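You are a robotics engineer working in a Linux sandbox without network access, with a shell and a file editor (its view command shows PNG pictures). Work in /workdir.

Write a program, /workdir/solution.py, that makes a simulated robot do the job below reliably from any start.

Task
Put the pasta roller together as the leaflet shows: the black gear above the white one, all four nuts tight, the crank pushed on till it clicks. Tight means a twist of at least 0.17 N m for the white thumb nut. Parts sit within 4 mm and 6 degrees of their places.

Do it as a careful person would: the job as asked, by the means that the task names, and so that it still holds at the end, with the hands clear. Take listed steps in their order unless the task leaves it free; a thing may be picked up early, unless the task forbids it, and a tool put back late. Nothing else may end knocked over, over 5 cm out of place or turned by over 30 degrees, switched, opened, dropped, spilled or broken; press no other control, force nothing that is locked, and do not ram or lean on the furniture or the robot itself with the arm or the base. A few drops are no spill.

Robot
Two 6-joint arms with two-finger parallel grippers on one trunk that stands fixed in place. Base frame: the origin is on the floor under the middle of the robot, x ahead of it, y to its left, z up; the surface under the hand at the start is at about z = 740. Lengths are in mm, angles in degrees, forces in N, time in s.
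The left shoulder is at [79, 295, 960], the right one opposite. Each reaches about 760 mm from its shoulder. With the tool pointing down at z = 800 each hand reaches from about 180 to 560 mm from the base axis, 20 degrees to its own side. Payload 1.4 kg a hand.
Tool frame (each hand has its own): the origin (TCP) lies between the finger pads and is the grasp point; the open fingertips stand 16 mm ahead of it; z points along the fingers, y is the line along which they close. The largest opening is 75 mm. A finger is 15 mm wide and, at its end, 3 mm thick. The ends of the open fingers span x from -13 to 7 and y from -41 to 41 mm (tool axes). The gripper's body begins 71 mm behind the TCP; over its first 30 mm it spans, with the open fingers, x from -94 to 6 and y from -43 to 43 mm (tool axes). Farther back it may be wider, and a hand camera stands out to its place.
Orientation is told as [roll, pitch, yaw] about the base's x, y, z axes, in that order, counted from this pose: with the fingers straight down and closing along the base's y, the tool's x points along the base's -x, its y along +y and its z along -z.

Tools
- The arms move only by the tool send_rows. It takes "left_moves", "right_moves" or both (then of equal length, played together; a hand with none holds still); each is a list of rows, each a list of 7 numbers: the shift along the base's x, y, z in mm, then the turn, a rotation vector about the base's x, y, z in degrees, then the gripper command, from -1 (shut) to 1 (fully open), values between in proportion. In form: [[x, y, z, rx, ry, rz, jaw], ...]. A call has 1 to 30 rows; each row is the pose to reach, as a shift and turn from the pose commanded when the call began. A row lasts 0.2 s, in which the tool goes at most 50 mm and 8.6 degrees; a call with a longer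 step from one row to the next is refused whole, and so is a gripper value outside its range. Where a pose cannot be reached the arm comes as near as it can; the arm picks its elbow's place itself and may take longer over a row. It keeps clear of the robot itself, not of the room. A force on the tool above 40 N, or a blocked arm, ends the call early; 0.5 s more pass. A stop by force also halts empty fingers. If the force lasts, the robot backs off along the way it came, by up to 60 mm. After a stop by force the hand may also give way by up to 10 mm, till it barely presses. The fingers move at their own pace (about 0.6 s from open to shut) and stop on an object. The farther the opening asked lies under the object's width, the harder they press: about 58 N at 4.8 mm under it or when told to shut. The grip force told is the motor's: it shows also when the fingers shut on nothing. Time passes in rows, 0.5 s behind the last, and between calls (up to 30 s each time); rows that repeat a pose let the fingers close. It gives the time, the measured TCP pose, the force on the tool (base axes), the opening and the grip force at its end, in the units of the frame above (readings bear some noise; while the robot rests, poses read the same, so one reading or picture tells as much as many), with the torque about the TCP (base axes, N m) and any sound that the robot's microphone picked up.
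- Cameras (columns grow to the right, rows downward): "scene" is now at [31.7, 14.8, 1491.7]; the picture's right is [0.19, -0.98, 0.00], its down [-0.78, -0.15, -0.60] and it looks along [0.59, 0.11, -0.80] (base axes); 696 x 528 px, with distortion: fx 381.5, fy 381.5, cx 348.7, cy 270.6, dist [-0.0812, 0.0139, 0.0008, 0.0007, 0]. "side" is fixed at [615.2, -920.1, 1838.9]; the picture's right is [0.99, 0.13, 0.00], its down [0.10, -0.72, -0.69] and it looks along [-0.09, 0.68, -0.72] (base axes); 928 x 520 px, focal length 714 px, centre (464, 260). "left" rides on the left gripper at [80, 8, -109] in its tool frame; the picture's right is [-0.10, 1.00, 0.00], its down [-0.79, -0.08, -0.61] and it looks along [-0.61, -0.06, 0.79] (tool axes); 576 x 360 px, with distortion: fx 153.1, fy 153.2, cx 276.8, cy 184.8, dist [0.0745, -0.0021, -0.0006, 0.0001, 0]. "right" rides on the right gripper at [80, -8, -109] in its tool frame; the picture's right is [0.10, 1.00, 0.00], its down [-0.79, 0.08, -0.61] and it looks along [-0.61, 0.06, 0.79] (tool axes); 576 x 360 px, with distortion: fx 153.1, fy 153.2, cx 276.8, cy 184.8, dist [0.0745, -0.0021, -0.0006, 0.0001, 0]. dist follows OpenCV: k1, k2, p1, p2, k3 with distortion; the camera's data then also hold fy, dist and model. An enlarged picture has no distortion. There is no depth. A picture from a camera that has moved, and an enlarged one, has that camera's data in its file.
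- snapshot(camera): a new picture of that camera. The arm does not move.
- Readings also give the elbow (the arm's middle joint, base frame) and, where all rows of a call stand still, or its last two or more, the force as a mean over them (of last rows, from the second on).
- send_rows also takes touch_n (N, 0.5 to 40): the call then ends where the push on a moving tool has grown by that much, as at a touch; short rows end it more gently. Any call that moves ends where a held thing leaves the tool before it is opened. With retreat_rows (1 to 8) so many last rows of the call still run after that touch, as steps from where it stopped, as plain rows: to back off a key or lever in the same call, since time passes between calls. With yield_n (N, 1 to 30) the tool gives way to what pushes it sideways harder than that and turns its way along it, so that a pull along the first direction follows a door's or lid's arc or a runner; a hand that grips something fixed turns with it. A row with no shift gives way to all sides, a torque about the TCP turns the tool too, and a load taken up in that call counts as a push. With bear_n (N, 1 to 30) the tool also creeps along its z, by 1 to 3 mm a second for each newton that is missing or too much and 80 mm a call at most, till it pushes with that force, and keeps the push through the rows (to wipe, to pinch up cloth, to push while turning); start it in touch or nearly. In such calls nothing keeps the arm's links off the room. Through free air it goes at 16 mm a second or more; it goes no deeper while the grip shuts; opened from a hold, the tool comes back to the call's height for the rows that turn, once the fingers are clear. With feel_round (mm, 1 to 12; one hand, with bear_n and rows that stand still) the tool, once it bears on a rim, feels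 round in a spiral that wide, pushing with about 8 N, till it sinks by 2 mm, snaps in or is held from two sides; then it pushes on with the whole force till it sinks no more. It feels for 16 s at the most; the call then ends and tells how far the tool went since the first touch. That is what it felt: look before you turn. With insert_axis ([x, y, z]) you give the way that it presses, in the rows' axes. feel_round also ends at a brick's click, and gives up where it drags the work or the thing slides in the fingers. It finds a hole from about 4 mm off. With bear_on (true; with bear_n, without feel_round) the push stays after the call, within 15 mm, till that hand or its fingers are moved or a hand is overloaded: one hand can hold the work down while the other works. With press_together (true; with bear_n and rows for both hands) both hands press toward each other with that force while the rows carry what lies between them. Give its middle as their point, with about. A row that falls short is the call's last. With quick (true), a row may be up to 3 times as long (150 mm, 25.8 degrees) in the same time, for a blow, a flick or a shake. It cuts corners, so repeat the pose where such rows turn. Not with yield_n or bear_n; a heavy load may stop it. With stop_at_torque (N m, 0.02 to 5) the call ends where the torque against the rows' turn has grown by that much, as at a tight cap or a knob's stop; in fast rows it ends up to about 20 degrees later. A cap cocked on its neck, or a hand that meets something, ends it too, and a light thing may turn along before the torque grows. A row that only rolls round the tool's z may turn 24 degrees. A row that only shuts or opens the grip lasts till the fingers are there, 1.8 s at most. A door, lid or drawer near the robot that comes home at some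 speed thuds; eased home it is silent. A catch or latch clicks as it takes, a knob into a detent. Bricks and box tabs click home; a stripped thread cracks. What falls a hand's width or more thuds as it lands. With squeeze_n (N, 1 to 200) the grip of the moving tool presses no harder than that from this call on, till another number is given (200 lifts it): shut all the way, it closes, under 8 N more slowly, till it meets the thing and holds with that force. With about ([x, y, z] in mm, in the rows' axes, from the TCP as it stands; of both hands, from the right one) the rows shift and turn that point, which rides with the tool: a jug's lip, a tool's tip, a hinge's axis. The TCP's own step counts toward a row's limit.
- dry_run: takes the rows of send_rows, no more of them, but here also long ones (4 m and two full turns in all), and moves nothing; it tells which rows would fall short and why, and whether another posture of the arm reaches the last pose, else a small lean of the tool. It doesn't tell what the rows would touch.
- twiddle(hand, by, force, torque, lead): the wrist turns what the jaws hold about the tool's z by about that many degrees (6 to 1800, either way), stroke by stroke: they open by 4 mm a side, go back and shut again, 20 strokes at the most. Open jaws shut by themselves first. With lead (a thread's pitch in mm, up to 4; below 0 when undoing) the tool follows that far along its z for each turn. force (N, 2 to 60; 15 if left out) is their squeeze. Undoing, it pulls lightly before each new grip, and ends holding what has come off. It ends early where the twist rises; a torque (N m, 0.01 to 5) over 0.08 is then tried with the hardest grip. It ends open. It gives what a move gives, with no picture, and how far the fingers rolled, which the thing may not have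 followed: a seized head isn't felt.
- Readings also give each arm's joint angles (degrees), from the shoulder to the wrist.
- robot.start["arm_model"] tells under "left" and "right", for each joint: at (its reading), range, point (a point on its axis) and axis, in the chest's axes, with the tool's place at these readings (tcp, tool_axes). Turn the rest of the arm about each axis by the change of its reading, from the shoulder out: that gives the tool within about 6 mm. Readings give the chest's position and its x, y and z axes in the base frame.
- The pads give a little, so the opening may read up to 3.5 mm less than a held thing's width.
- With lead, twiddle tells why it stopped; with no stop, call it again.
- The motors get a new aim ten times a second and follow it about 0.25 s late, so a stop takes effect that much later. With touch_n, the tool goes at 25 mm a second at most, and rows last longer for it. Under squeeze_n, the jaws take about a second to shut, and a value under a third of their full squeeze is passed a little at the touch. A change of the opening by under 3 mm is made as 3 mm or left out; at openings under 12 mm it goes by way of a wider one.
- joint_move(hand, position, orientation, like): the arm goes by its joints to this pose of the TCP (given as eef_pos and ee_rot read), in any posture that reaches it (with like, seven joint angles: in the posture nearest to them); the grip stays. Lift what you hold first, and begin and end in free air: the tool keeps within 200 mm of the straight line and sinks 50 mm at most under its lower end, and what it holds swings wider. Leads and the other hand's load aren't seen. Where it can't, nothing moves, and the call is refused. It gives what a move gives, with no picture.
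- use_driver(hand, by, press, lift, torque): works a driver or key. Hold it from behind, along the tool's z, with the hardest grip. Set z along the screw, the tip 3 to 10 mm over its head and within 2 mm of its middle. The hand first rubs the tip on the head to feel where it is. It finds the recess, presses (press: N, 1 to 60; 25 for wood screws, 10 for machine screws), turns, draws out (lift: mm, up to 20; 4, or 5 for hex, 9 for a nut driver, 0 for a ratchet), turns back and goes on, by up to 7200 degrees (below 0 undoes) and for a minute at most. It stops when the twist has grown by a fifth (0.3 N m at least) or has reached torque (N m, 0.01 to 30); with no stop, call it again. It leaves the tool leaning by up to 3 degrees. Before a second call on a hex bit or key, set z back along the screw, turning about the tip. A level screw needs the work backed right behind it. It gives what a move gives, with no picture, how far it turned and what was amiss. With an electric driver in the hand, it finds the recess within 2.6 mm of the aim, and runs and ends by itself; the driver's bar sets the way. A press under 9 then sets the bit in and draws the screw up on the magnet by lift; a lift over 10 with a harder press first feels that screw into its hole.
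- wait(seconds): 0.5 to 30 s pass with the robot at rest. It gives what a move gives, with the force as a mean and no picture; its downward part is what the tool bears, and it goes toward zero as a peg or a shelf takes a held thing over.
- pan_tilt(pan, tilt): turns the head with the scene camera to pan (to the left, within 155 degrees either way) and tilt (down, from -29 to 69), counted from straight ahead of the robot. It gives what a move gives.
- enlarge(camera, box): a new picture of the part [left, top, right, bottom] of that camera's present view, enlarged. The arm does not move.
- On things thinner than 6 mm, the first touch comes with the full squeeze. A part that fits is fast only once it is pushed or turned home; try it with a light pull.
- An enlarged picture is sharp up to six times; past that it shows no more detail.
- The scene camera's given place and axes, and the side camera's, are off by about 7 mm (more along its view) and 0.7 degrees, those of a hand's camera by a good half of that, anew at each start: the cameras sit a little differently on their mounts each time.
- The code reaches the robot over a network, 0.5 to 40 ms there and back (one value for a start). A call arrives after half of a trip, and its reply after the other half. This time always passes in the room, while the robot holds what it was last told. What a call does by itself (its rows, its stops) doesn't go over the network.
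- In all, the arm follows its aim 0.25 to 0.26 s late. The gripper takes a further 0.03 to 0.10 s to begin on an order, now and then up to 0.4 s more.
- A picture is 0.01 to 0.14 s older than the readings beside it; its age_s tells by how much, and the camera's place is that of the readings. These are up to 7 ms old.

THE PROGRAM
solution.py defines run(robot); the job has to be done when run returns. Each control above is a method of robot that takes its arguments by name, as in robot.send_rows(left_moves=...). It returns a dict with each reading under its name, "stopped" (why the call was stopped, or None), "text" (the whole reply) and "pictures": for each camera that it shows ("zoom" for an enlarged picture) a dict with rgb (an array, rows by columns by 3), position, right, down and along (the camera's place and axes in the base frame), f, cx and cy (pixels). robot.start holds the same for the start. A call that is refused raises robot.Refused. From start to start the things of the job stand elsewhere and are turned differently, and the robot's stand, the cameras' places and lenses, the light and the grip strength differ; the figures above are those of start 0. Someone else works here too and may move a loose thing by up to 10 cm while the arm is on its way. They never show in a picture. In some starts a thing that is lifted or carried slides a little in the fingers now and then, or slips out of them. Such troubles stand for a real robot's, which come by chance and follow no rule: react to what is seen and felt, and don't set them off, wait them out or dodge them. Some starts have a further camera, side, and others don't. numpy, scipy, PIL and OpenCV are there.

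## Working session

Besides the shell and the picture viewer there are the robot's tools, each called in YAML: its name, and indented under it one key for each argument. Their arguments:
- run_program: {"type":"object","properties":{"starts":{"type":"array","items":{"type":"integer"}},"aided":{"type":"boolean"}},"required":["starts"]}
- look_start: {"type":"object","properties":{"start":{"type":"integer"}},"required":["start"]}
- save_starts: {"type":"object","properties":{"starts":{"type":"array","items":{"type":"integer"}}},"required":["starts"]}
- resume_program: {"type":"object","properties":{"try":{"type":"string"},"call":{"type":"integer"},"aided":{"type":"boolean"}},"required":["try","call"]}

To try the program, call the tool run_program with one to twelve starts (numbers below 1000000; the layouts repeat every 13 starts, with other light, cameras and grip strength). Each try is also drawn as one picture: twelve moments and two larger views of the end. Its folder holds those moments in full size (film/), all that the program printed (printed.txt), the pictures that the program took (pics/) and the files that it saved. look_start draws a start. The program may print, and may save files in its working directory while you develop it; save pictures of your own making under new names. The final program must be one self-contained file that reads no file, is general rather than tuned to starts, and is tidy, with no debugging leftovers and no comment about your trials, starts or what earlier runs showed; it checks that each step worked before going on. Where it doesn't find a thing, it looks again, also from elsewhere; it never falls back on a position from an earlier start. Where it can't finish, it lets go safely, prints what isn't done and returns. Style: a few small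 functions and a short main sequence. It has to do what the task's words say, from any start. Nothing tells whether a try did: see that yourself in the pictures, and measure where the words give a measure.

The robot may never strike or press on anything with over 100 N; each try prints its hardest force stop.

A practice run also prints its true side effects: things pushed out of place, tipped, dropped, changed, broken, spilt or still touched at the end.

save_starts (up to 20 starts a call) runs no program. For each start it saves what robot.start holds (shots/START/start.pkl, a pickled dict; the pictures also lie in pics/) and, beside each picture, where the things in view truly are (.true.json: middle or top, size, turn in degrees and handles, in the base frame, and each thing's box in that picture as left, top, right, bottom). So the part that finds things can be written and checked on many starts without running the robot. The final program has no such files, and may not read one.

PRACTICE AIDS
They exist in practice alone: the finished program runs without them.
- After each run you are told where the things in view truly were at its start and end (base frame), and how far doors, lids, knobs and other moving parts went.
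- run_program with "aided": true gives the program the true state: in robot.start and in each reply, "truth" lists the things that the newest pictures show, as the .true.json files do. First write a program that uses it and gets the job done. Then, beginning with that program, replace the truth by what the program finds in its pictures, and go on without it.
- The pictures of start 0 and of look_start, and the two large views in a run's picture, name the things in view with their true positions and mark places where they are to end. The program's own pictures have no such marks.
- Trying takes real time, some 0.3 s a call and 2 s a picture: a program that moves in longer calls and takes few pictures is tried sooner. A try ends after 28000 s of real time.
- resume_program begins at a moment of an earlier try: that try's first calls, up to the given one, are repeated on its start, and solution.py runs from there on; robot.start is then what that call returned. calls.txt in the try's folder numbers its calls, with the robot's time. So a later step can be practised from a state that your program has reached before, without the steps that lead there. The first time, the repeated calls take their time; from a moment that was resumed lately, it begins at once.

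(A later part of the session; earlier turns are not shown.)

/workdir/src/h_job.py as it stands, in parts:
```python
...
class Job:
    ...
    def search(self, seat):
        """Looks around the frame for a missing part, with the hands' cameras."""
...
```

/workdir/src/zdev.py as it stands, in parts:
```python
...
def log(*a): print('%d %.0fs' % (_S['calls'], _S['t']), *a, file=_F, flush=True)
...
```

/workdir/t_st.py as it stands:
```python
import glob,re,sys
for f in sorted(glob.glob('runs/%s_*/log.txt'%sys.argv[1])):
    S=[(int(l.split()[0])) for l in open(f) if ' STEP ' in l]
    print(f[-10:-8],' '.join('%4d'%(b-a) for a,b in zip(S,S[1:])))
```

run_program:
  starts: [48,49,50,51,52,53,54,55,56,57,58,59]

```text
start 48: the program ran to its end; ended at 830 s after 375 calls; force stops 0; side effects: none; picture: runs/023_start48/film.png
truly, at the start (base frame, mm): red roller frame middle [529.0, 145.0, 808.0], turned -109.0 degrees; white-geared roller middle [430.0, 432.0, 770.0], turned 0.0 degrees; feed table middle [576.0, 487.0, 785.0], turned -90.0 degrees; bridge plate middle [576.0, 352.0, 753.0], turned 0.0 degrees; black-geared roller middle [500.0, 423.0, 770.0], turned 0.0 degrees; feed table middle [664.0, 487.0, 785.0], turned -90.0 degrees; bridge plate middle [656.0, 352.0, 753.0], turned 0.0 degrees; brass bearing block middle [425.0, -83.0, 765.0], turned -90.0 degrees; brass bearing block middle [425.0, -149.0, 765.0], turned -90.0 degrees; brass bearing block middle [424.0, -215.0, 765.0], turned -90.0 degrees; brass bearing block middle [424.0, -281.0, 765.0], turned -90.0 degrees; flour tray middle [585.0, -124.0, 758.0], turned -90.0 degrees; white thumb nut middle [492.0, -84.0, 756.0], turned 90.0 degrees; white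 thumb nut middle [492.0, -150.0, 756.0], turned 90.0 degrees; white thumb nut middle [491.0, -216.0, 756.0], turned 90.0 degrees; white thumb nut middle [491.0, -282.0, 756.0], turned 90.0 degrees
truly, at the end (base frame, mm): red roller frame middle [344.0, 87.0, 808.0], turned -85.0 degrees; white-geared roller middle [430.0, 432.0, 770.0], turned 0.0 degrees; feed table middle [576.0, 487.0, 785.0], turned -90.0 degrees; bridge plate middle [337.0, 167.0, 859.0], turned 95.0 degrees; black-geared roller middle [500.0, 423.0, 770.0], turned 0.0 degrees; feed table middle [664.0, 487.0, 785.0], turned -90.0 degrees; bridge plate middle [656.0, 352.0, 753.0], turned 0.0 degrees; brass bearing block middle [425.0, -83.0, 765.0], turned -90.0 degrees; brass bearing block middle [336.0, 167.0, 836.0], turned -85.0 degrees; brass bearing block middle [351.0, 7.0, 802.0], turned 95.0 degrees; brass bearing block middle [336.0, 167.0, 802.0], turned 95.0 degrees; flour tray middle [585.0, -124.0, 758.0], turned -90.0 degrees; white thumb nut middle [492.0, -84.0, 756.0], turned 90.0 degrees; white thumb nut middle [492.0, -150.0, 756.0], turned 90.0 degrees; white thumb nut middle [491.0, -216.0, 756.0], turned 90.0 degrees; white thumb nut middle [491.0, -282.0, 756.0], turned 90.0 degrees

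start 49: the program ran to its end; ended at 792 s after 380 calls; force stops 0; side effects: none; picture: runs/023_start49/film.png
truly, at the start (base frame, mm): red roller frame middle [567.0, 154.0, 808.0], turned -94.0 degrees; white-geared roller middle [422.0, 421.0, 770.0], turned 3.0 degrees; feed table middle [565.0, 483.0, 785.0], turned -87.0 degrees; bridge plate middle [572.0, 348.0, 753.0], turned 3.0 degrees; black-geared roller middle [492.0, 416.0, 770.0], turned 3.0 degrees; feed table middle [653.0, 488.0, 785.0], turned -87.0 degrees; bridge plate middle [652.0, 353.0, 753.0], turned 3.0 degrees; brass bearing block middle [441.0, -68.0, 765.0], turned -96.0 degrees; brass bearing block middle [434.0, -134.0, 765.0], turned -96.0 degrees; brass bearing block middle [427.0, -199.0, 765.0], turned -96.0 degrees; brass bearing block middle [419.0, -265.0, 765.0], turned -96.0 degrees; flour tray middle [596.0, -124.0, 758.0], turned -96.0 degrees; white thumb nut middle [507.0, -75.0, 756.0], turned 84.0 degrees; white thumb nut middle [500.0, -141.0, 756.0], turned 84.0 degrees; white thumb nut middle [493.0, -206.0, 756.0], turned 84.0 degrees; white thumb nut middle [486.0, -272.0, 756.0], turned 84.0 degrees
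truly, at the end (base frame, mm): red roller frame middle [330.0, 93.0, 808.0], turned -90.0 degrees; white-geared roller middle [422.0, 421.0, 770.0], turned 3.0 degrees; feed table middle [391.0, 93.0, 789.0], turned 90.0 degrees; bridge plate middle [331.0, 173.0, 859.0], turned 90.0 degrees; black-geared roller middle [492.0, 416.0, 770.0], turned 3.0 degrees; feed table middle [653.0, 488.0, 785.0], turned -87.0 degrees; bridge plate middle [652.0, 353.0, 753.0], turned 3.0 degrees; brass bearing block middle [441.0, -68.0, 765.0], turned -96.0 degrees; brass bearing block middle [434.0, -134.0, 765.0], turned -96.0 degrees; brass bearing block middle [427.0, -199.0, 765.0], turned -96.0 degrees; brass bearing block middle [419.0, -265.0, 765.0], turned -96.0 degrees; flour tray middle [596.0, -124.0, 758.0], turned -96.0 degrees; white thumb nut middle [507.0, -75.0, 756.0], turned 84.0 degrees; white thumb nut middle [500.0, -141.0, 756.0], turned 84.0 degrees; white thumb nut middle [305.0, 173.0, 872.0], turned 86.0 degrees; white thumb nut middle [355.0, 173.0, 872.0], turned 28.0 degrees

start 50: the program ran to its end; ended at 2748 s after 951 calls; force stops 5, the hardest at 41 N; side effects: none; picture: runs/023_start50/film.png
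truly, at the start (base frame, mm): red roller frame middle [519.0, 156.0, 808.0], turned -90.0 degrees; white-geared roller middle [429.0, 435.0, 770.0], turned -1.0 degrees; feed table middle [576.0, 488.0, 785.0], turned -91.0 degrees; bridge plate middle [574.0, 353.0, 753.0], turned -1.0 degrees; black-geared roller middle [499.0, 425.0, 770.0], turned -1.0 degrees; feed table middle [664.0, 487.0, 785.0], turned -91.0 degrees; bridge plate middle [654.0, 352.0, 753.0], turned -1.0 degrees; brass bearing block middle [437.0, -87.0, 765.0], turned -89.0 degrees; brass bearing block middle [439.0, -153.0, 765.0], turned -89.0 degrees; brass bearing block middle [441.0, -219.0, 765.0], turned -89.0 degrees; brass bearing block middle [442.0, -285.0, 765.0], turned -89.0 degrees; flour tray middle [598.0, -122.0, 758.0], turned -89.0 degrees; white thumb nut middle [504.0, -85.0, 756.0], turned 91.0 degrees; white thumb nut middle [506.0, -151.0, 756.0], turned 91.0 degrees; white thumb nut middle [508.0, -217.0, 756.0], turned 91.0 degrees; white thumb nut middle [509.0, -283.0, 756.0], turned 91.0 degrees
truly, at the end (base frame, mm): red roller frame middle [337.0, 76.0, 808.0], turned -91.0 degrees; white-geared roller middle [333.0, 83.0, 794.0], turned -2.0 degrees; feed table middle [398.0, 74.0, 789.0], turned -91.0 degrees; bridge plate middle [574.0, 353.0, 753.0], turned -1.0 degrees; black-geared roller middle [499.0, 425.0, 770.0], turned -1.0 degrees; feed table middle [664.0, 487.0, 785.0], turned -91.0 degrees; bridge plate middle [654.0, 352.0, 753.0], turned -1.0 degrees; brass bearing block middle [339.0, 62.0, 768.0], turned 91.0 degrees; brass bearing block middle [439.0, -153.0, 765.0], turned -89.0 degrees; brass bearing block middle [441.0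, -219.0, 765.0], turned -89.0 degrees; brass bearing block middle [442.0, -285.0, 765.0], turned -89.0 degrees; flour tray middle [338.0, 76.0, 762.0], turned 89.0 degrees; white thumb nut middle [504.0, -85.0, 756.0], turned 91.0 degrees; white thumb nut middle [506.0, -151.0, 756.0], turned 91.0 degrees; white thumb nut middle [508.0, -217.0, 756.0], turned 91.0 degrees; white thumb nut middle [509.0, -283.0, 756.0], turned 91.0 degrees
          orientation=self.reply[self.name + "_ee_rot"]))
                                    ^^^^^^^^^^^^^^^^^^^^^^^^^^^^^^^^^^^^^^^^^^^^^^
  File "solution.py", line 1737, in g
    assert _S['calls'] < _CFG.get('cap', 1000), 'cap'
           ^^^^^^^^^^^^^^^^^^^^^^^^^^^^^^^^^^^
AssertionError: cap

start 51: the program ran to its end; ended at 1447 s after 735 calls; force stops 0; side effects: none; picture: runs/023_start51/film.png
truly, at the start (base frame, mm): red roller frame middle [542.0, 127.0, 808.0], turned -124.0 degrees; white-geared roller middle [451.0, 431.0, 770.0], turned 1.0 degrees; feed table middle [596.0, 487.0, 785.0], turned -89.0 degrees; bridge plate middle [597.0, 352.0, 753.0], turned 1.0 degrees; black-geared roller middle [521.0, 422.0, 770.0], turned 1.0 degrees; feed table middle [684.0, 488.0, 785.0], turned -89.0 degrees; bridge plate middle [677.0, 353.0, 753.0], turned 1.0 degrees; brass bearing block middle [448.0, -82.0, 765.0], turned -91.0 degrees; brass bearing block middle [447.0, -148.0, 765.0], turned -91.0 degrees; brass bearing block middle [446.0, -214.0, 765.0], turned -91.0 degrees; brass bearing block middle [445.0, -280.0, 765.0], turned -91.0 degrees; flour tray middle [608.0, -123.0, 758.0], turned -91.0 degrees; white thumb nut middle [515.0, -83.0, 756.0], turned 89.0 degrees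; white thumb nut middle [514.0, -149.0, 756.0], turned 89.0 degrees; white thumb nut middle [513.0, -215.0, 756.0], turned 89.0 degrees; white thumb nut middle [512.0, -281.0, 756.0], turned 89.0 degrees
truly, at the end (base frame, mm): red roller frame middle [336.0, 95.0, 808.0], turned -87.0 degrees; white-geared roller middle [335.0, 102.0, 812.0], turned 3.0 degrees; feed table middle [395.0, 98.0, 789.0], turned 93.0 degrees; bridge plate middle [331.0, 176.0, 859.0], turned -87.0 degrees; black-geared roller middle [335.0, 94.0, 846.0], turned -177.0 degrees; feed table middle [275.0, 92.0, 789.0], turned 93.0 degrees; bridge plate middle [339.0, 15.0, 859.0], turned 93.0 degrees; brass bearing block middle [340.0, 15.0, 836.0], turned -87.0 degrees; brass bearing block middle [331.0, 175.0, 836.0], turned -87.0 degrees; brass bearing block middle [340.0, 15.0, 802.0], turned -87.0 degrees; brass bearing block middle [331.0, 175.0, 802.0], turned -87.0 degrees; flour tray middle [335.0, 95.0, 762.0], turned 93.0 degrees; white thumb nut middle [315.0, 14.0, 872.0], turned -174.0 degrees; white thumb nut middle [365.0, 16.0, 872.0], turned -58.0 degrees; white thumb nut middle [307.0, 174.0, 872.0], turned -46.0 degrees; white thumb nut middle [357.0, 176.0, 872.0], turned -153.0 degrees

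start 52: the program ran to its end; ended at 1477 s after 752 calls; force stops 0; side effects: none; picture: runs/023_start52/film.png
truly, at the start (base frame, mm): red roller frame middle [521.0, 111.0, 808.0], turned -108.0 degrees; white-geared roller middle [437.0, 423.0, 770.0], turned 2.0 degrees; feed table middle [581.0, 483.0, 785.0], turned -88.0 degrees; bridge plate middle [586.0, 348.0, 753.0], turned 2.0 degrees; black-geared roller middle [508.0, 416.0, 770.0], turned 2.0 degrees; feed table middle [669.0, 486.0, 785.0], turned -88.0 degrees; bridge plate middle [666.0, 351.0, 753.0], turned 2.0 degrees; brass bearing block middle [449.0, -86.0, 765.0], turned -92.0 degrees; brass bearing block middle [447.0, -152.0, 765.0], turned -92.0 degrees; brass bearing block middle [445.0, -218.0, 765.0], turned -92.0 degrees; brass bearing block middle [443.0, -284.0, 765.0], turned -92.0 degrees; flour tray middle [608.0, -130.0, 758.0], turned -92.0 degrees; white thumb nut middle [516.0, -88.0, 756.0], turned 88.0 degrees; white thumb nut middle [514.0, -154.0, 756.0], turned 88.0 degrees; white thumb nut middle [512.0, -220.0, 756.0], turned 88.0 degrees; white thumb nut middle [510.0, -286.0, 756.0], turned 88.0 degrees
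truly, at the end (base frame, mm): red roller frame middle [348.0, 80.0, 808.0], turned -86.0 degrees; white-geared roller middle [346.0, 87.0, 812.0], turned 4.0 degrees; feed table middle [407.0, 84.0, 789.0], turned 94.0 degrees; bridge plate middle [342.0, 160.0, 859.0], turned -86.0 degrees; black-geared roller middle [347.0, 79.0, 846.0], turned -176.0 degrees; feed table middle [288.0, 75.0, 789.0], turned -86.0 degrees; bridge plate middle [353.0, -1.0, 859.0], turned -86.0 degrees; brass bearing block middle [342.0, 160.0, 836.0], turned -86.0 degrees; brass bearing block middle [354.0, 0.0, 836.0], turned -86.0 degrees; brass bearing block middle [353.0, -1.0, 802.0], turned -86.0 degrees; brass bearing block middle [341.0, 160.0, 802.0], turned -86.0 degrees; flour tray middle [347.0, 81.0, 762.0], turned 94.0 degrees; white thumb nut middle [329.0, -2.0, 872.0], turned 147.0 degrees; white thumb nut middle [378.0, 2.0, 872.0], turned -90.0 degrees; white thumb nut middle [317.0, 158.0, 872.0], turned 163.0 degrees; white thumb nut middle [367.0, 161.0, 872.0], turned -123.0 degrees

start 53: the program ran to its end; ended at 1515 s after 764 calls; force stops 0; side effects: none; picture: runs/023_start53/film.png
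truly, at the start (base frame, mm): red roller frame middle [535.0, 151.0, 808.0], turned -74.0 degrees; white-geared roller middle [434.0, 436.0, 770.0], turned 0.0 degrees; feed table middle [580.0, 490.0, 785.0], turned -90.0 degrees; bridge plate middle [580.0, 355.0, 753.0], turned 0.0 degrees; black-geared roller middle [504.0, 426.0, 770.0], turned 0.0 degrees; feed table middle [668.0, 490.0, 785.0], turned -90.0 degrees; bridge plate middle [660.0, 355.0, 753.0], turned 0.0 degrees; brass bearing block middle [427.0, -78.0, 765.0], turned -86.0 degrees; brass bearing block middle [431.0, -144.0, 765.0], turned -86.0 degrees; brass bearing block middle [435.0, -210.0, 765.0], turned -86.0 degrees; brass bearing block middle [439.0, -276.0, 765.0], turned -86.0 degrees; flour tray middle [589.0, -107.0, 758.0], turned -86.0 degrees; white thumb nut middle [494.0, -74.0, 756.0], turned 94.0 degrees; white thumb nut middle [498.0, -140.0, 756.0], turned 94.0 degrees; white thumb nut middle [502.0, -206.0, 756.0], turned 94.0 degrees; white thumb nut middle [506.0, -271.0, 756.0], turned 94.0 degrees
truly, at the end (base frame, mm): red roller frame middle [335.0, 88.0, 808.0], turned -91.0 degrees; white-geared roller middle [334.0, 95.0, 812.0], turned -1.0 degrees; feed table middle [395.0, 87.0, 789.0], turned 89.0 degrees; bridge plate middle [336.0, 167.0, 859.0], turned 90.0 degrees; black-geared roller middle [334.0, 87.0, 846.0], turned -1.0 degrees; feed table middle [274.0, 89.0, 789.0], turned 89.0 degrees; bridge plate middle [334.0, 8.0, 859.0], turned 90.0 degrees; brass bearing block middle [335.0, 168.0, 802.0], turned -91.0 degrees; brass bearing block middle [333.0, 7.0, 836.0], turned -91.0 degrees; brass bearing block middle [333.0, 8.0, 802.0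], turned -91.0 degrees; brass bearing block middle [335.0, 168.0, 836.0], turned -91.0 degrees; flour tray middle [334.0, 89.0, 762.0], turned 89.0 degrees; white thumb nut middle [360.0, 168.0, 872.0], turned 103.0 degrees; white thumb nut middle [310.0, 168.0, 872.0], turned -125.0 degrees; white thumb nut middle [359.0, 8.0, 872.0], turned -56.0 degrees; white thumb nut middle [309.0, 8.0, 872.0], turned -84.0 degrees

start 54: the program ran to its end; ended at 1345 s after 692 calls; force stops 0; side effects: none; picture: runs/023_start54/film.png
truly, at the start (base frame, mm): red roller frame middle [535.0, 105.0, 808.0], turned -68.0 degrees; white-geared roller middle [425.0, 419.0, 770.0], turned -2.0 degrees; feed table middle [573.0, 468.0, 785.0], turned -92.0 degrees; bridge plate middle [568.0, 333.0, 753.0], turned -2.0 degrees; black-geared roller middle [495.0, 407.0, 770.0], turned -2.0 degrees; feed table middle [661.0, 465.0, 785.0], turned -92.0 degrees; bridge plate middle [648.0, 330.0, 753.0], turned -2.0 degrees; brass bearing block middle [435.0, -91.0, 765.0], turned -90.0 degrees; brass bearing block middle [435.0, -157.0, 765.0], turned -90.0 degrees; brass bearing block middle [435.0, -223.0, 765.0], turned -90.0 degrees; brass bearing block middle [435.0, -289.0, 765.0], turned -90.0 degrees; flour tray middle [595.0, -130.0, 758.0], turned -90.0 degrees; white thumb nut middle [502.0, -91.0, 756.0], turned 90.0 degrees; white thumb nut middle [502.0, -157.0, 756.0], turned 90.0 degrees; white thumb nut middle [502.0, -223.0, 756.0], turned 90.0 degrees; white thumb nut middle [502.0, -289.0, 756.0], turned 90.0 degrees
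truly, at the end (base frame, mm): red roller frame middle [335.0, 83.0, 808.0], turned -92.0 degrees; white-geared roller middle [335.0, 91.0, 812.0], turned 178.0 degrees; feed table middle [396.0, 81.0, 789.0], turned -92.0 degrees; bridge plate middle [337.0, 163.0, 859.0], turned 89.0 degrees; black-geared roller middle [335.0, 82.0, 846.0], turned 179.0 degrees; feed table middle [275.0, 85.0, 789.0], turned 89.0 degrees; bridge plate middle [332.0, 4.0, 859.0], turned 88.0 degrees; brass bearing block middle [333.0, 2.0, 836.0], turned -92.0 degrees; brass bearing block middle [337.0, 163.0, 836.0], turned 89.0 degrees; brass bearing block middle [332.0, 2.0, 802.0], turned -92.0 degrees; brass bearing block middle [337.0, 163.0, 802.0], turned -92.0 degrees; flour tray middle [334.0, 84.0, 762.0], turned -92.0 degrees; white thumb nut middle [308.0, 4.0, 872.0], turned -96.0 degrees; white thumb nut middle [358.0, 2.0, 872.0], turned 54.0 degrees; white thumb nut middle [312.0, 164.0, 872.0], turned -115.0 degrees; white thumb nut middle [362.0, 162.0, 872.0], turned -128.0 degrees

start 55: the program ran to its end; ended at 1406 s after 736 calls; force stops 0; side effects: none; picture: runs/023_start55/film.png
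truly, at the start (base frame, mm): red roller frame middle [562.0, 82.0, 808.0], turned -90.0 degrees; white-geared roller middle [432.0, 403.0, 770.0], turned -6.0 degrees; feed table middle [582.0, 442.0, 785.0], turned -96.0 degrees; bridge plate middle [569.0, 308.0, 753.0], turned -6.0 degrees; black-geared roller middle [500.0, 386.0, 770.0], turned -6.0 degrees; feed table middle [670.0, 433.0, 785.0], turned -96.0 degrees; bridge plate middle [648.0, 300.0, 753.0], turned -6.0 degrees; brass bearing block middle [444.0, -71.0, 765.0], turned -90.0 degrees; brass bearing block middle [443.0, -137.0, 765.0], turned -90.0 degrees; brass bearing block middle [443.0, -203.0, 765.0], turned -90.0 degrees; brass bearing block middle [442.0, -269.0, 765.0], turned -90.0 degrees; flour tray middle [603.0, -111.0, 758.0], turned -90.0 degrees; white thumb nut middle [511.0, -72.0, 756.0], turned 90.0 degrees; white thumb nut middle [510.0, -138.0, 756.0], turned 90.0 degrees; white thumb nut middle [510.0, -204.0, 756.0], turned 90.0 degrees; white thumb nut middle [509.0, -270.0, 756.0], turned 90.0 degrees
truly, at the end (base frame, mm): red roller frame middle [337.0, 83.0, 808.0], turned -93.0 degrees; white-geared roller middle [337.0, 91.0, 812.0], turned -3.0 degrees; feed table middle [397.0, 80.0, 789.0], turned 87.0 degrees; bridge plate middle [342.0, 164.0, 859.0], turned 87.0 degrees; black-geared roller middle [337.0, 82.0, 846.0], turned 177.0 degrees; feed table middle [277.0, 86.0, 789.0], turned 87.0 degrees; bridge plate middle [334.0, 4.0, 859.0], turned 87.0 degrees; brass bearing block middle [333.0, 3.0, 836.0], turned -93.0 degrees; brass bearing block middle [342.0, 164.0, 836.0], turned 87.0 degrees; brass bearing block middle [333.0, 3.0,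 802.0], turned -93.0 degrees; brass bearing block middle [341.0, 164.0, 802.0], turned -93.0 degrees; flour tray middle [336.0, 84.0, 762.0], turned -93.0 degrees; white thumb nut middle [308.0, 5.0, 872.0], turned -100.0 degrees; white thumb nut middle [358.0, 2.0, 872.0], turned 51.0 degrees; white thumb nut middle [317.0, 165.0, 872.0], turned 0.0 degrees; white thumb nut middle [366.0, 162.0, 872.0], turned -175.0 degrees

start 56: the program ran to its end; ended at 1445 s after 743 calls; force stops 0; side effects: none; picture: runs/023_start56/film.png
truly, at the start (base frame, mm): red roller frame middle [512.0, 124.0, 808.0], turned -112.0 degrees; white-geared roller middle [439.0, 424.0, 770.0], turned -1.0 degrees; feed table middle [585.0, 477.0, 785.0], turned -91.0 degrees; bridge plate middle [584.0, 342.0, 753.0], turned -1.0 degrees; black-geared roller middle [509.0, 414.0, 770.0], turned -1.0 degrees; feed table middle [673.0, 476.0, 785.0], turned -91.0 degrees; bridge plate middle [664.0, 341.0, 753.0], turned -1.0 degrees; brass bearing block middle [425.0, -80.0, 765.0], turned -91.0 degrees; brass bearing block middle [424.0, -146.0, 765.0], turned -91.0 degrees; brass bearing block middle [423.0, -212.0, 765.0], turned -91.0 degrees; brass bearing block middle [423.0, -278.0, 765.0], turned -91.0 degrees; flour tray middle [585.0, -121.0, 758.0], turned -91.0 degrees; white thumb nut middle [492.0, -81.0, 756.0], turned 89.0 degrees; white thumb nut middle [491.0, -147.0, 756.0], turned 89.0 degrees; white thumb nut middle [490.0, -213.0, 756.0], turned 89.0 degrees; white thumb nut middle [490.0, -279.0, 756.0], turned 89.0 degrees
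truly, at the end (base frame, mm): red roller frame middle [356.0, 84.0, 808.0], turned -92.0 degrees; white-geared roller middle [356.0, 90.0, 812.0], turned -2.0 degrees; feed table middle [416.0, 83.0, 789.0], turned -92.0 degrees; bridge plate middle [359.0, 165.0, 859.0], turned -92.0 degrees; black-geared roller middle [356.0, 83.0, 846.0], turned 178.0 degrees; feed table middle [295.0, 86.0, 789.0], turned 88.0 degrees; bridge plate middle [353.0, 5.0, 859.0], turned 88.0 degrees; brass bearing block middle [353.0, 4.0, 836.0], turned -92.0 degrees; brass bearing block middle [359.0, 164.0, 836.0], turned 88.0 degrees; brass bearing block middle [353.0, 4.0, 802.0], turned -92.0 degrees; brass bearing block middle [359.0, 164.0, 802.0], turned -92.0 degrees; flour tray middle [355.0, 85.0, 762.0], turned 88.0 degrees; white thumb nut middle [328.0, 5.0, 872.0], turned -100.0 degrees; white thumb nut middle [378.0, 3.0, 872.0], turned -65.0 degrees; white thumb nut middle [334.0, 165.0, 872.0], turned -151.0 degrees; white thumb nut middle [384.0, 163.0, 872.0], turned 132.0 degrees

start 57: the program ran to its end; ended at 1361 s after 698 calls; force stops 0; side effects: none; picture: runs/023_start57/film.png
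truly, at the start (base frame, mm): red roller frame middle [538.0, 92.0, 808.0], turned -77.0 degrees; white-geared roller middle [440.0, 430.0, 770.0], turned -2.0 degrees; feed table middle [588.0, 478.0, 785.0], turned -92.0 degrees; bridge plate middle [582.0, 343.0, 753.0], turned -2.0 degrees; black-geared roller middle [510.0, 417.0, 770.0], turned -2.0 degrees; feed table middle [676.0, 474.0, 785.0], turned -92.0 degrees; bridge plate middle [662.0, 340.0, 753.0], turned -2.0 degrees; brass bearing block middle [438.0, -90.0, 765.0], turned -88.0 degrees; brass bearing block middle [440.0, -156.0, 765.0], turned -88.0 degrees; brass bearing block middle [442.0, -222.0, 765.0], turned -88.0 degrees; brass bearing block middle [443.0, -288.0, 765.0], turned -88.0 degrees; flour tray middle [599.0, -125.0, 758.0], turned -88.0 degrees; white thumb nut middle [505.0, -88.0, 756.0], turned 92.0 degrees; white thumb nut middle [507.0, -154.0, 756.0], turned 92.0 degrees; white thumb nut middle [509.0, -220.0, 756.0], turned 92.0 degrees; white thumb nut middle [510.0, -286.0, 756.0], turned 92.0 degrees
truly, at the end (base frame, mm): red roller frame middle [342.0, 80.0, 808.0], turned -94.0 degrees; white-geared roller middle [342.0, 87.0, 812.0], turned -4.0 degrees; feed table middle [402.0, 76.0, 789.0], turned 86.0 degrees; bridge plate middle [348.0, 160.0, 859.0], turned 86.0 degrees; black-geared roller middle [342.0, 79.0, 846.0], turned 176.0 degrees; feed table middle [282.0, 84.0, 789.0], turned -94.0 degrees; bridge plate middle [336.0, 0.0, 859.0], turned 86.0 degrees; brass bearing block middle [347.0, 160.0, 802.0], turned -94.0 degrees; brass bearing block middle [337.0, 0.0, 802.0], turned -94.0 degrees; brass bearing block middle [348.0, 160.0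, 836.0], turned -94.0 degrees; brass bearing block middle [337.0, 0.0, 836.0], turned -94.0 degrees; flour tray middle [342.0, 80.0, 762.0], turned 86.0 degrees; white thumb nut middle [373.0, 158.0, 872.0], turned 93.0 degrees; white thumb nut middle [323.0, 161.0, 872.0], turned 93.0 degrees; white thumb nut middle [362.0, -2.0, 872.0], turned 110.0 degrees; white thumb nut middle [312.0, 2.0, 872.0], turned -94.0 degrees

start 58: the program ran to its end; ended at 1366 s after 719 calls; force stops 0; side effects: none; picture: runs/023_start58/film.png
truly, at the start (base frame, mm): red roller frame middle [544.0, 92.0, 808.0], turned -102.0 degrees; white-geared roller middle [422.0, 403.0, 770.0], turned 2.0 degrees; feed table middle [567.0, 462.0, 785.0], turned -88.0 degrees; bridge plate middle [570.0, 327.0, 753.0], turned 2.0 degrees; black-geared roller middle [493.0, 396.0, 770.0], turned 2.0 degrees; feed table middle [654.0, 464.0, 785.0], turned -88.0 degrees; bridge plate middle [650.0, 329.0, 753.0], turned 2.0 degrees; brass bearing block middle [435.0, -91.0, 765.0], turned -90.0 degrees; brass bearing block middle [435.0, -157.0, 765.0], turned -90.0 degrees; brass bearing block middle [435.0, -223.0, 765.0], turned -90.0 degrees; brass bearing block middle [435.0, -289.0, 765.0], turned -90.0 degrees; flour tray middle [595.0, -130.0, 758.0], turned -90.0 degrees; white thumb nut middle [502.0, -91.0, 756.0], turned 90.0 degrees; white thumb nut middle [502.0, -157.0, 756.0], turned 90.0 degrees; white thumb nut middle [502.0, -223.0, 756.0], turned 90.0 degrees; white thumb nut middle [502.0, -289.0, 756.0], turned 90.0 degrees
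truly, at the end (base frame, mm): red roller frame middle [337.0, 95.0, 808.0], turned -87.0 degrees; white-geared roller middle [337.0, 102.0, 812.0], turned -177.0 degrees; feed table middle [398.0, 98.0, 789.0], turned -87.0 degrees; bridge plate middle [333.0, 175.0, 859.0], turned 93.0 degrees; black-geared roller middle [338.0, 94.0, 846.0], turned -177.0 degrees; feed table middle [278.0, 92.0, 789.0], turned 93.0 degrees; bridge plate middle [341.0, 15.0, 859.0], turned 92.0 degrees; brass bearing block middle [342.0, 15.0, 836.0], turned -87.0 degrees; brass bearing block middle [333.0, 175.0, 836.0], turned 93.0 degrees; brass bearing block middle [341.0, 15.0, 802.0], turned -87.0 degrees; brass bearing block middle [333.0, 175.0, 802.0], turned -87.0 degrees; flour tray middle [337.0, 95.0, 762.0], turned -87.0 degrees; white thumb nut middle [317.0, 14.0, 872.0], turned -123.0 degrees; white thumb nut middle [367.0, 16.0, 872.0], turned -73.0 degrees; white thumb nut middle [308.0, 173.0, 872.0], turned 81.0 degrees; white thumb nut middle [358.0, 176.0, 872.0], turned 25.0 degrees

start 59: the program ran to its end; ended at 1567 s after 809 calls; force stops 0; side effects: none; picture: runs/023_start59/film.png
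truly, at the start (base frame, mm): red roller frame middle [556.0, 130.0, 808.0], turned -86.0 degrees; white-geared roller middle [429.0, 400.0, 770.0], turned 6.0 degrees; feed table middle [568.0, 471.0, 785.0], turned -84.0 degrees; bridge plate middle [583.0, 336.0, 753.0], turned 6.0 degrees; black-geared roller middle [499.0, 399.0, 770.0], turned 6.0 degrees; feed table middle [655.0, 480.0, 785.0], turned -84.0 degrees; bridge plate middle [662.0, 345.0, 753.0], turned 6.0 degrees; brass bearing block middle [426.0, -97.0, 765.0], turned -88.0 degrees; brass bearing block middle [428.0, -163.0, 765.0], turned -88.0 degrees; brass bearing block middle [431.0, -229.0, 765.0], turned -88.0 degrees; brass bearing block middle [433.0, -295.0, 765.0], turned -88.0 degrees; flour tray middle [587.0, -130.0, 758.0], turned -88.0 degrees; white thumb nut middle [493.0, -94.0, 756.0], turned 92.0 degrees; white thumb nut middle [495.0, -160.0, 756.0], turned 92.0 degrees; white thumb nut middle [498.0, -226.0, 756.0], turned 92.0 degrees; white thumb nut middle [500.0, -292.0, 756.0], turned 92.0 degrees
truly, at the end (base frame, mm): red roller frame middle [334.0, 88.0, 808.0], turned -91.0 degrees; white-geared roller middle [333.0, 93.0, 812.0], turned -1.0 degrees; feed table middle [395.0, 87.0, 789.0], turned -91.0 degrees; bridge plate middle [335.0, 169.0, 859.0], turned -91.0 degrees; black-geared roller middle [334.0, 86.0, 846.0], turned 179.0 degrees; feed table middle [274.0, 90.0, 789.0], turned 89.0 degrees; bridge plate middle [332.0, 9.0, 859.0], turned -92.0 degrees; brass bearing block middle [336.0, 169.0, 802.0], turned -91.0 degrees; brass bearing block middle [332.0, 8.0, 802.0], turned -91.0 degrees; brass bearing block middle [336.0, 169.0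, 836.0], turned 89.0 degrees; brass bearing block middle [332.0, 8.0, 836.0], turned -91.0 degrees; flour tray middle [333.0, 89.0, 762.0], turned 89.0 degrees; white thumb nut middle [361.0, 168.0, 872.0], turned -46.0 degrees; white thumb nut middle [311.0, 169.0, 872.0], turned 57.0 degrees; white thumb nut middle [357.0, 8.0, 872.0], turned -40.0 degrees; white thumb nut middle [307.0, 9.0, 872.0], turned -89.0 degrees
```

```bash
cd /workdir; rm -rf src_023; cp -r src src_023; ./sm 23 48 49 51 52 53 54 55 56 57 58 59 | grep -v "torque grew" | sed -e 's/  */ /g' | cut -c1-120
```

```text
== 48
[bx@70] 70 145s DROP topple block (75, 0, 0) True
[5@97] 116 262s SETBACK stopped in row 6 (right hand): the held thing left the tool
[5@97] 146 342s WAYUP 0.77*114 0.01*44
[5@97] 149 347s WAYUP 0.47*34 0.02*3
[by@166] 166 375s DROP topple block (0, 75, 0) True
[6@193] 210 481s WAYUP 0.60*147 0.01*50
[6@193] 213 485s WAYUP 0.57*35 0.01*4
[bx@230] 230 514s DROP topple block (75, 0, 0) True
[bu@258] 258 551s DROP topple block (165, 0, 0) True
[8@284] 315 724s WAYUP 0.68*116 0.01*45
[8@284] 318 728s WAYUP 0.61*35 0.00*4
[br@337] 350 786s DROP topple bridge (0, 72, 0) False
== 49
[tb@69] 84 176s DROP topple feed table (70, 0, 0) True
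[nx@160] 160 362s DROP topple nut (82, 0, 0) True
[13@187] 204 466s WAYUP 0.75*75 0.20*75
[13@187] 207 470s WAYUP 0.77*74 0.15*74
[nx@281] 281 602s DROP topple nut (82, 0, 0) False
[nu@281] 281 602s DROP topple nut (160, 0, 0) False
== 51
[17@710] 724 1431s heard: snap
== 52
[8@243] 247 498s SETBACK the block does not show where it was
[9@278] 282 583s WAYUP 0.65*145 0.00*50
[9@278] 285 588s WAYUP 0.59*37 0.12*4
[17@724] 741 1461s heard: snap
== 53
[4@128] 131 273s SETBACK the feed table does not show where it was
[6@183] 191 401s SETBACK stopped in row 7 (right hand): the held thing left the tool
[9@270] 274 579s WAYUP 0.81*140 0.01*50
[9@270] 277 583s WAYUP 0.60*35 0.15*4
[17@709] 717 1431s SETBACK stopped in row 7 (right hand): the held thing left the tool
[17@709] 753 1500s heard: snap
== 54
[17@665] 681 1329s heard: snap
== 55
[13@352] 356 697s SETBACK the nut does not show where it was
[13@352] 382 754s WAYUP 0.76*75 0.21*75
[13@352] 385 758s WAYUP 0.75*75 0.21*72
[17@701] 725 1390s heard: snap
== 56
[17@714] 732 1428s heard: snap
== 57
[17@671] 687 1344s heard: snap
== 58
[1@33] 39 96s SETBACK stopped in row 26 (left hand): the arm was blocked
[14@427] 465 907s SETBACK a pose was out of reach
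[17@692] 708 1350s heard: snap
== 59
[1@33] 51 116s SETBACK stopped in row 20 (left hand): the arm was blocked
[13@317] 321 636s SETBACK the nut does not show where it was
[13@317] 348 694s WAYUP 0.74*74 0.24*75
[13@317] 351 699s WAYUP 0.75*74 0.23*76
[16@602] 651 1280s SETBACK the nut does not go in
[16@602] 673 1319s WAYUP 0.65*62 0.18*63
[16@602] 676 1324s WAYUP 0.68*79 0.07*51
[16@602] 697 1359s SETBACK the frame does not show where it was
[16@602] 709 1378s SETBACK the frame does not show where it was
[17@775] 798 1552s heard: snap | stopped in row 2 (right hand): the arm was blocked
[17@775] 798 1552s SETBACK stopped in row 2 (right hand): the arm was blocked
```

```bash
cd /workdir && cat > t_nut.py <<'E'
import sys,glob,re
for d in sorted(glob.glob('runs/%03d_*'%int(sys.argv[1]))):
    T=open(d+'/log.txt').read(); out=[]
    for k in (13,14,15,16):
        m=re.search(r'STEP %d\n(.*?)(STEP|\Z)'%k,T,re.S)
        if not m or 'TWIST' not in m.group(1): continue
        s=m.group(1); s=s[s.index('CONFIRM'):]
        n=len(re.findall(r'grip [lr] 35',s)); tw=re.findall(r'TWIST 24 (\S+)',s); z=re.findall(r'CONFIRM nut \S+ \S+ \[(.*?)\]',s)[-1].split()[2]
        out.append('%d strokes M%s z%s'%(n,'/'.join(tw),z))
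    print(d[-2:],' | '.join(out))
E
python t_nut.py 23; python t_st.py '023'
```

```text
48 
49 11 strokes M0.4 z-1.92 | 11 strokes M0.54 z0.18
50 
51 11 strokes M0.56 z0.47 | 11 strokes M0.41 z1.37 | 11 strokes M0.43 z-0.88 | 11 strokes M0.45 z-0.52
52 11 strokes M0.58 z0.13 | 11 strokes M0.51 z0.18 | 11 strokes M0.49 z-0.2 | 11 strokes M0.56 z0.14
53 11 strokes M0.59 z1.1 | 11 strokes M0.47 z-1.79 | 11 strokes M0.43 z0.39 | 11 strokes M0.54 z2.87
54 11 strokes M0.48 z-1.67 | 11 strokes M0.42 z-1.03 | 11 strokes M0.43 z0.14 | 11 strokes M0.43 z0.74
55 11 strokes M0.6 z1.43 | 11 strokes M0.48 z-0.44 | 11 strokes M0.44 z-1.35 | 11 strokes M0.47 z0.58
56 11 strokes M0.63 z0.82 | 11 strokes M0.44 z1.77 | 11 strokes M0.42 z0.31 | 11 strokes M0.6 z0.24
57 11 strokes M0.52 z1.21 | 11 strokes M0.54 z0.87 | 11 strokes M0.67 z-0.34 | 11 strokes M0.41 z0.18
58 11 strokes M0.62 z0.85 | 11 strokes M0.52 z0.22 | 11 strokes M0.55 z-0.3 | 11 strokes M0.69 z-0.03
59 11 strokes M0.62 z-0.23 | 11 strokes M0.45 z-2.32 | 11 strokes M0.45 z-0.42 | 11 strokes M0.43 z0.34
48   23   37   27   69   27   37   28   26   53   13   17
49   23   36   42   32   17   27   94    0    0   91
50   23   38   36   42  196  240
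51   23   39   38   31   32   31   19   19   32   18   19   31   27   93   90   80   78   17
52   23   37   38   32   34   32   18   19   35   24   18   32   37   91   90   78   76   20
53   23   37   38   20   38   17   37   19   31   25   19   17   25   91  107   79   76   47
54   23   39   36   20   32   31   18   18   24   17   19   18   24   90   89   77   80   19
55   23   50   37   23   37   32   19   19   23   18   20   17   24  108   88   76   77   27
56   23   24   40   32   60   32   18   20   19   17   20   32   27   94   92   78   76   21
57   23   37   38   22   32   19   18   20   33   19   19   18   24   87   91   79   82   19
58   23   36   38   21   32   33   20   18   27   21   19   17   24   88  103   84   78   19
59   23   38   38   21   34   18   18   19   21   17   19   17   24  112   90   83  173   26
```

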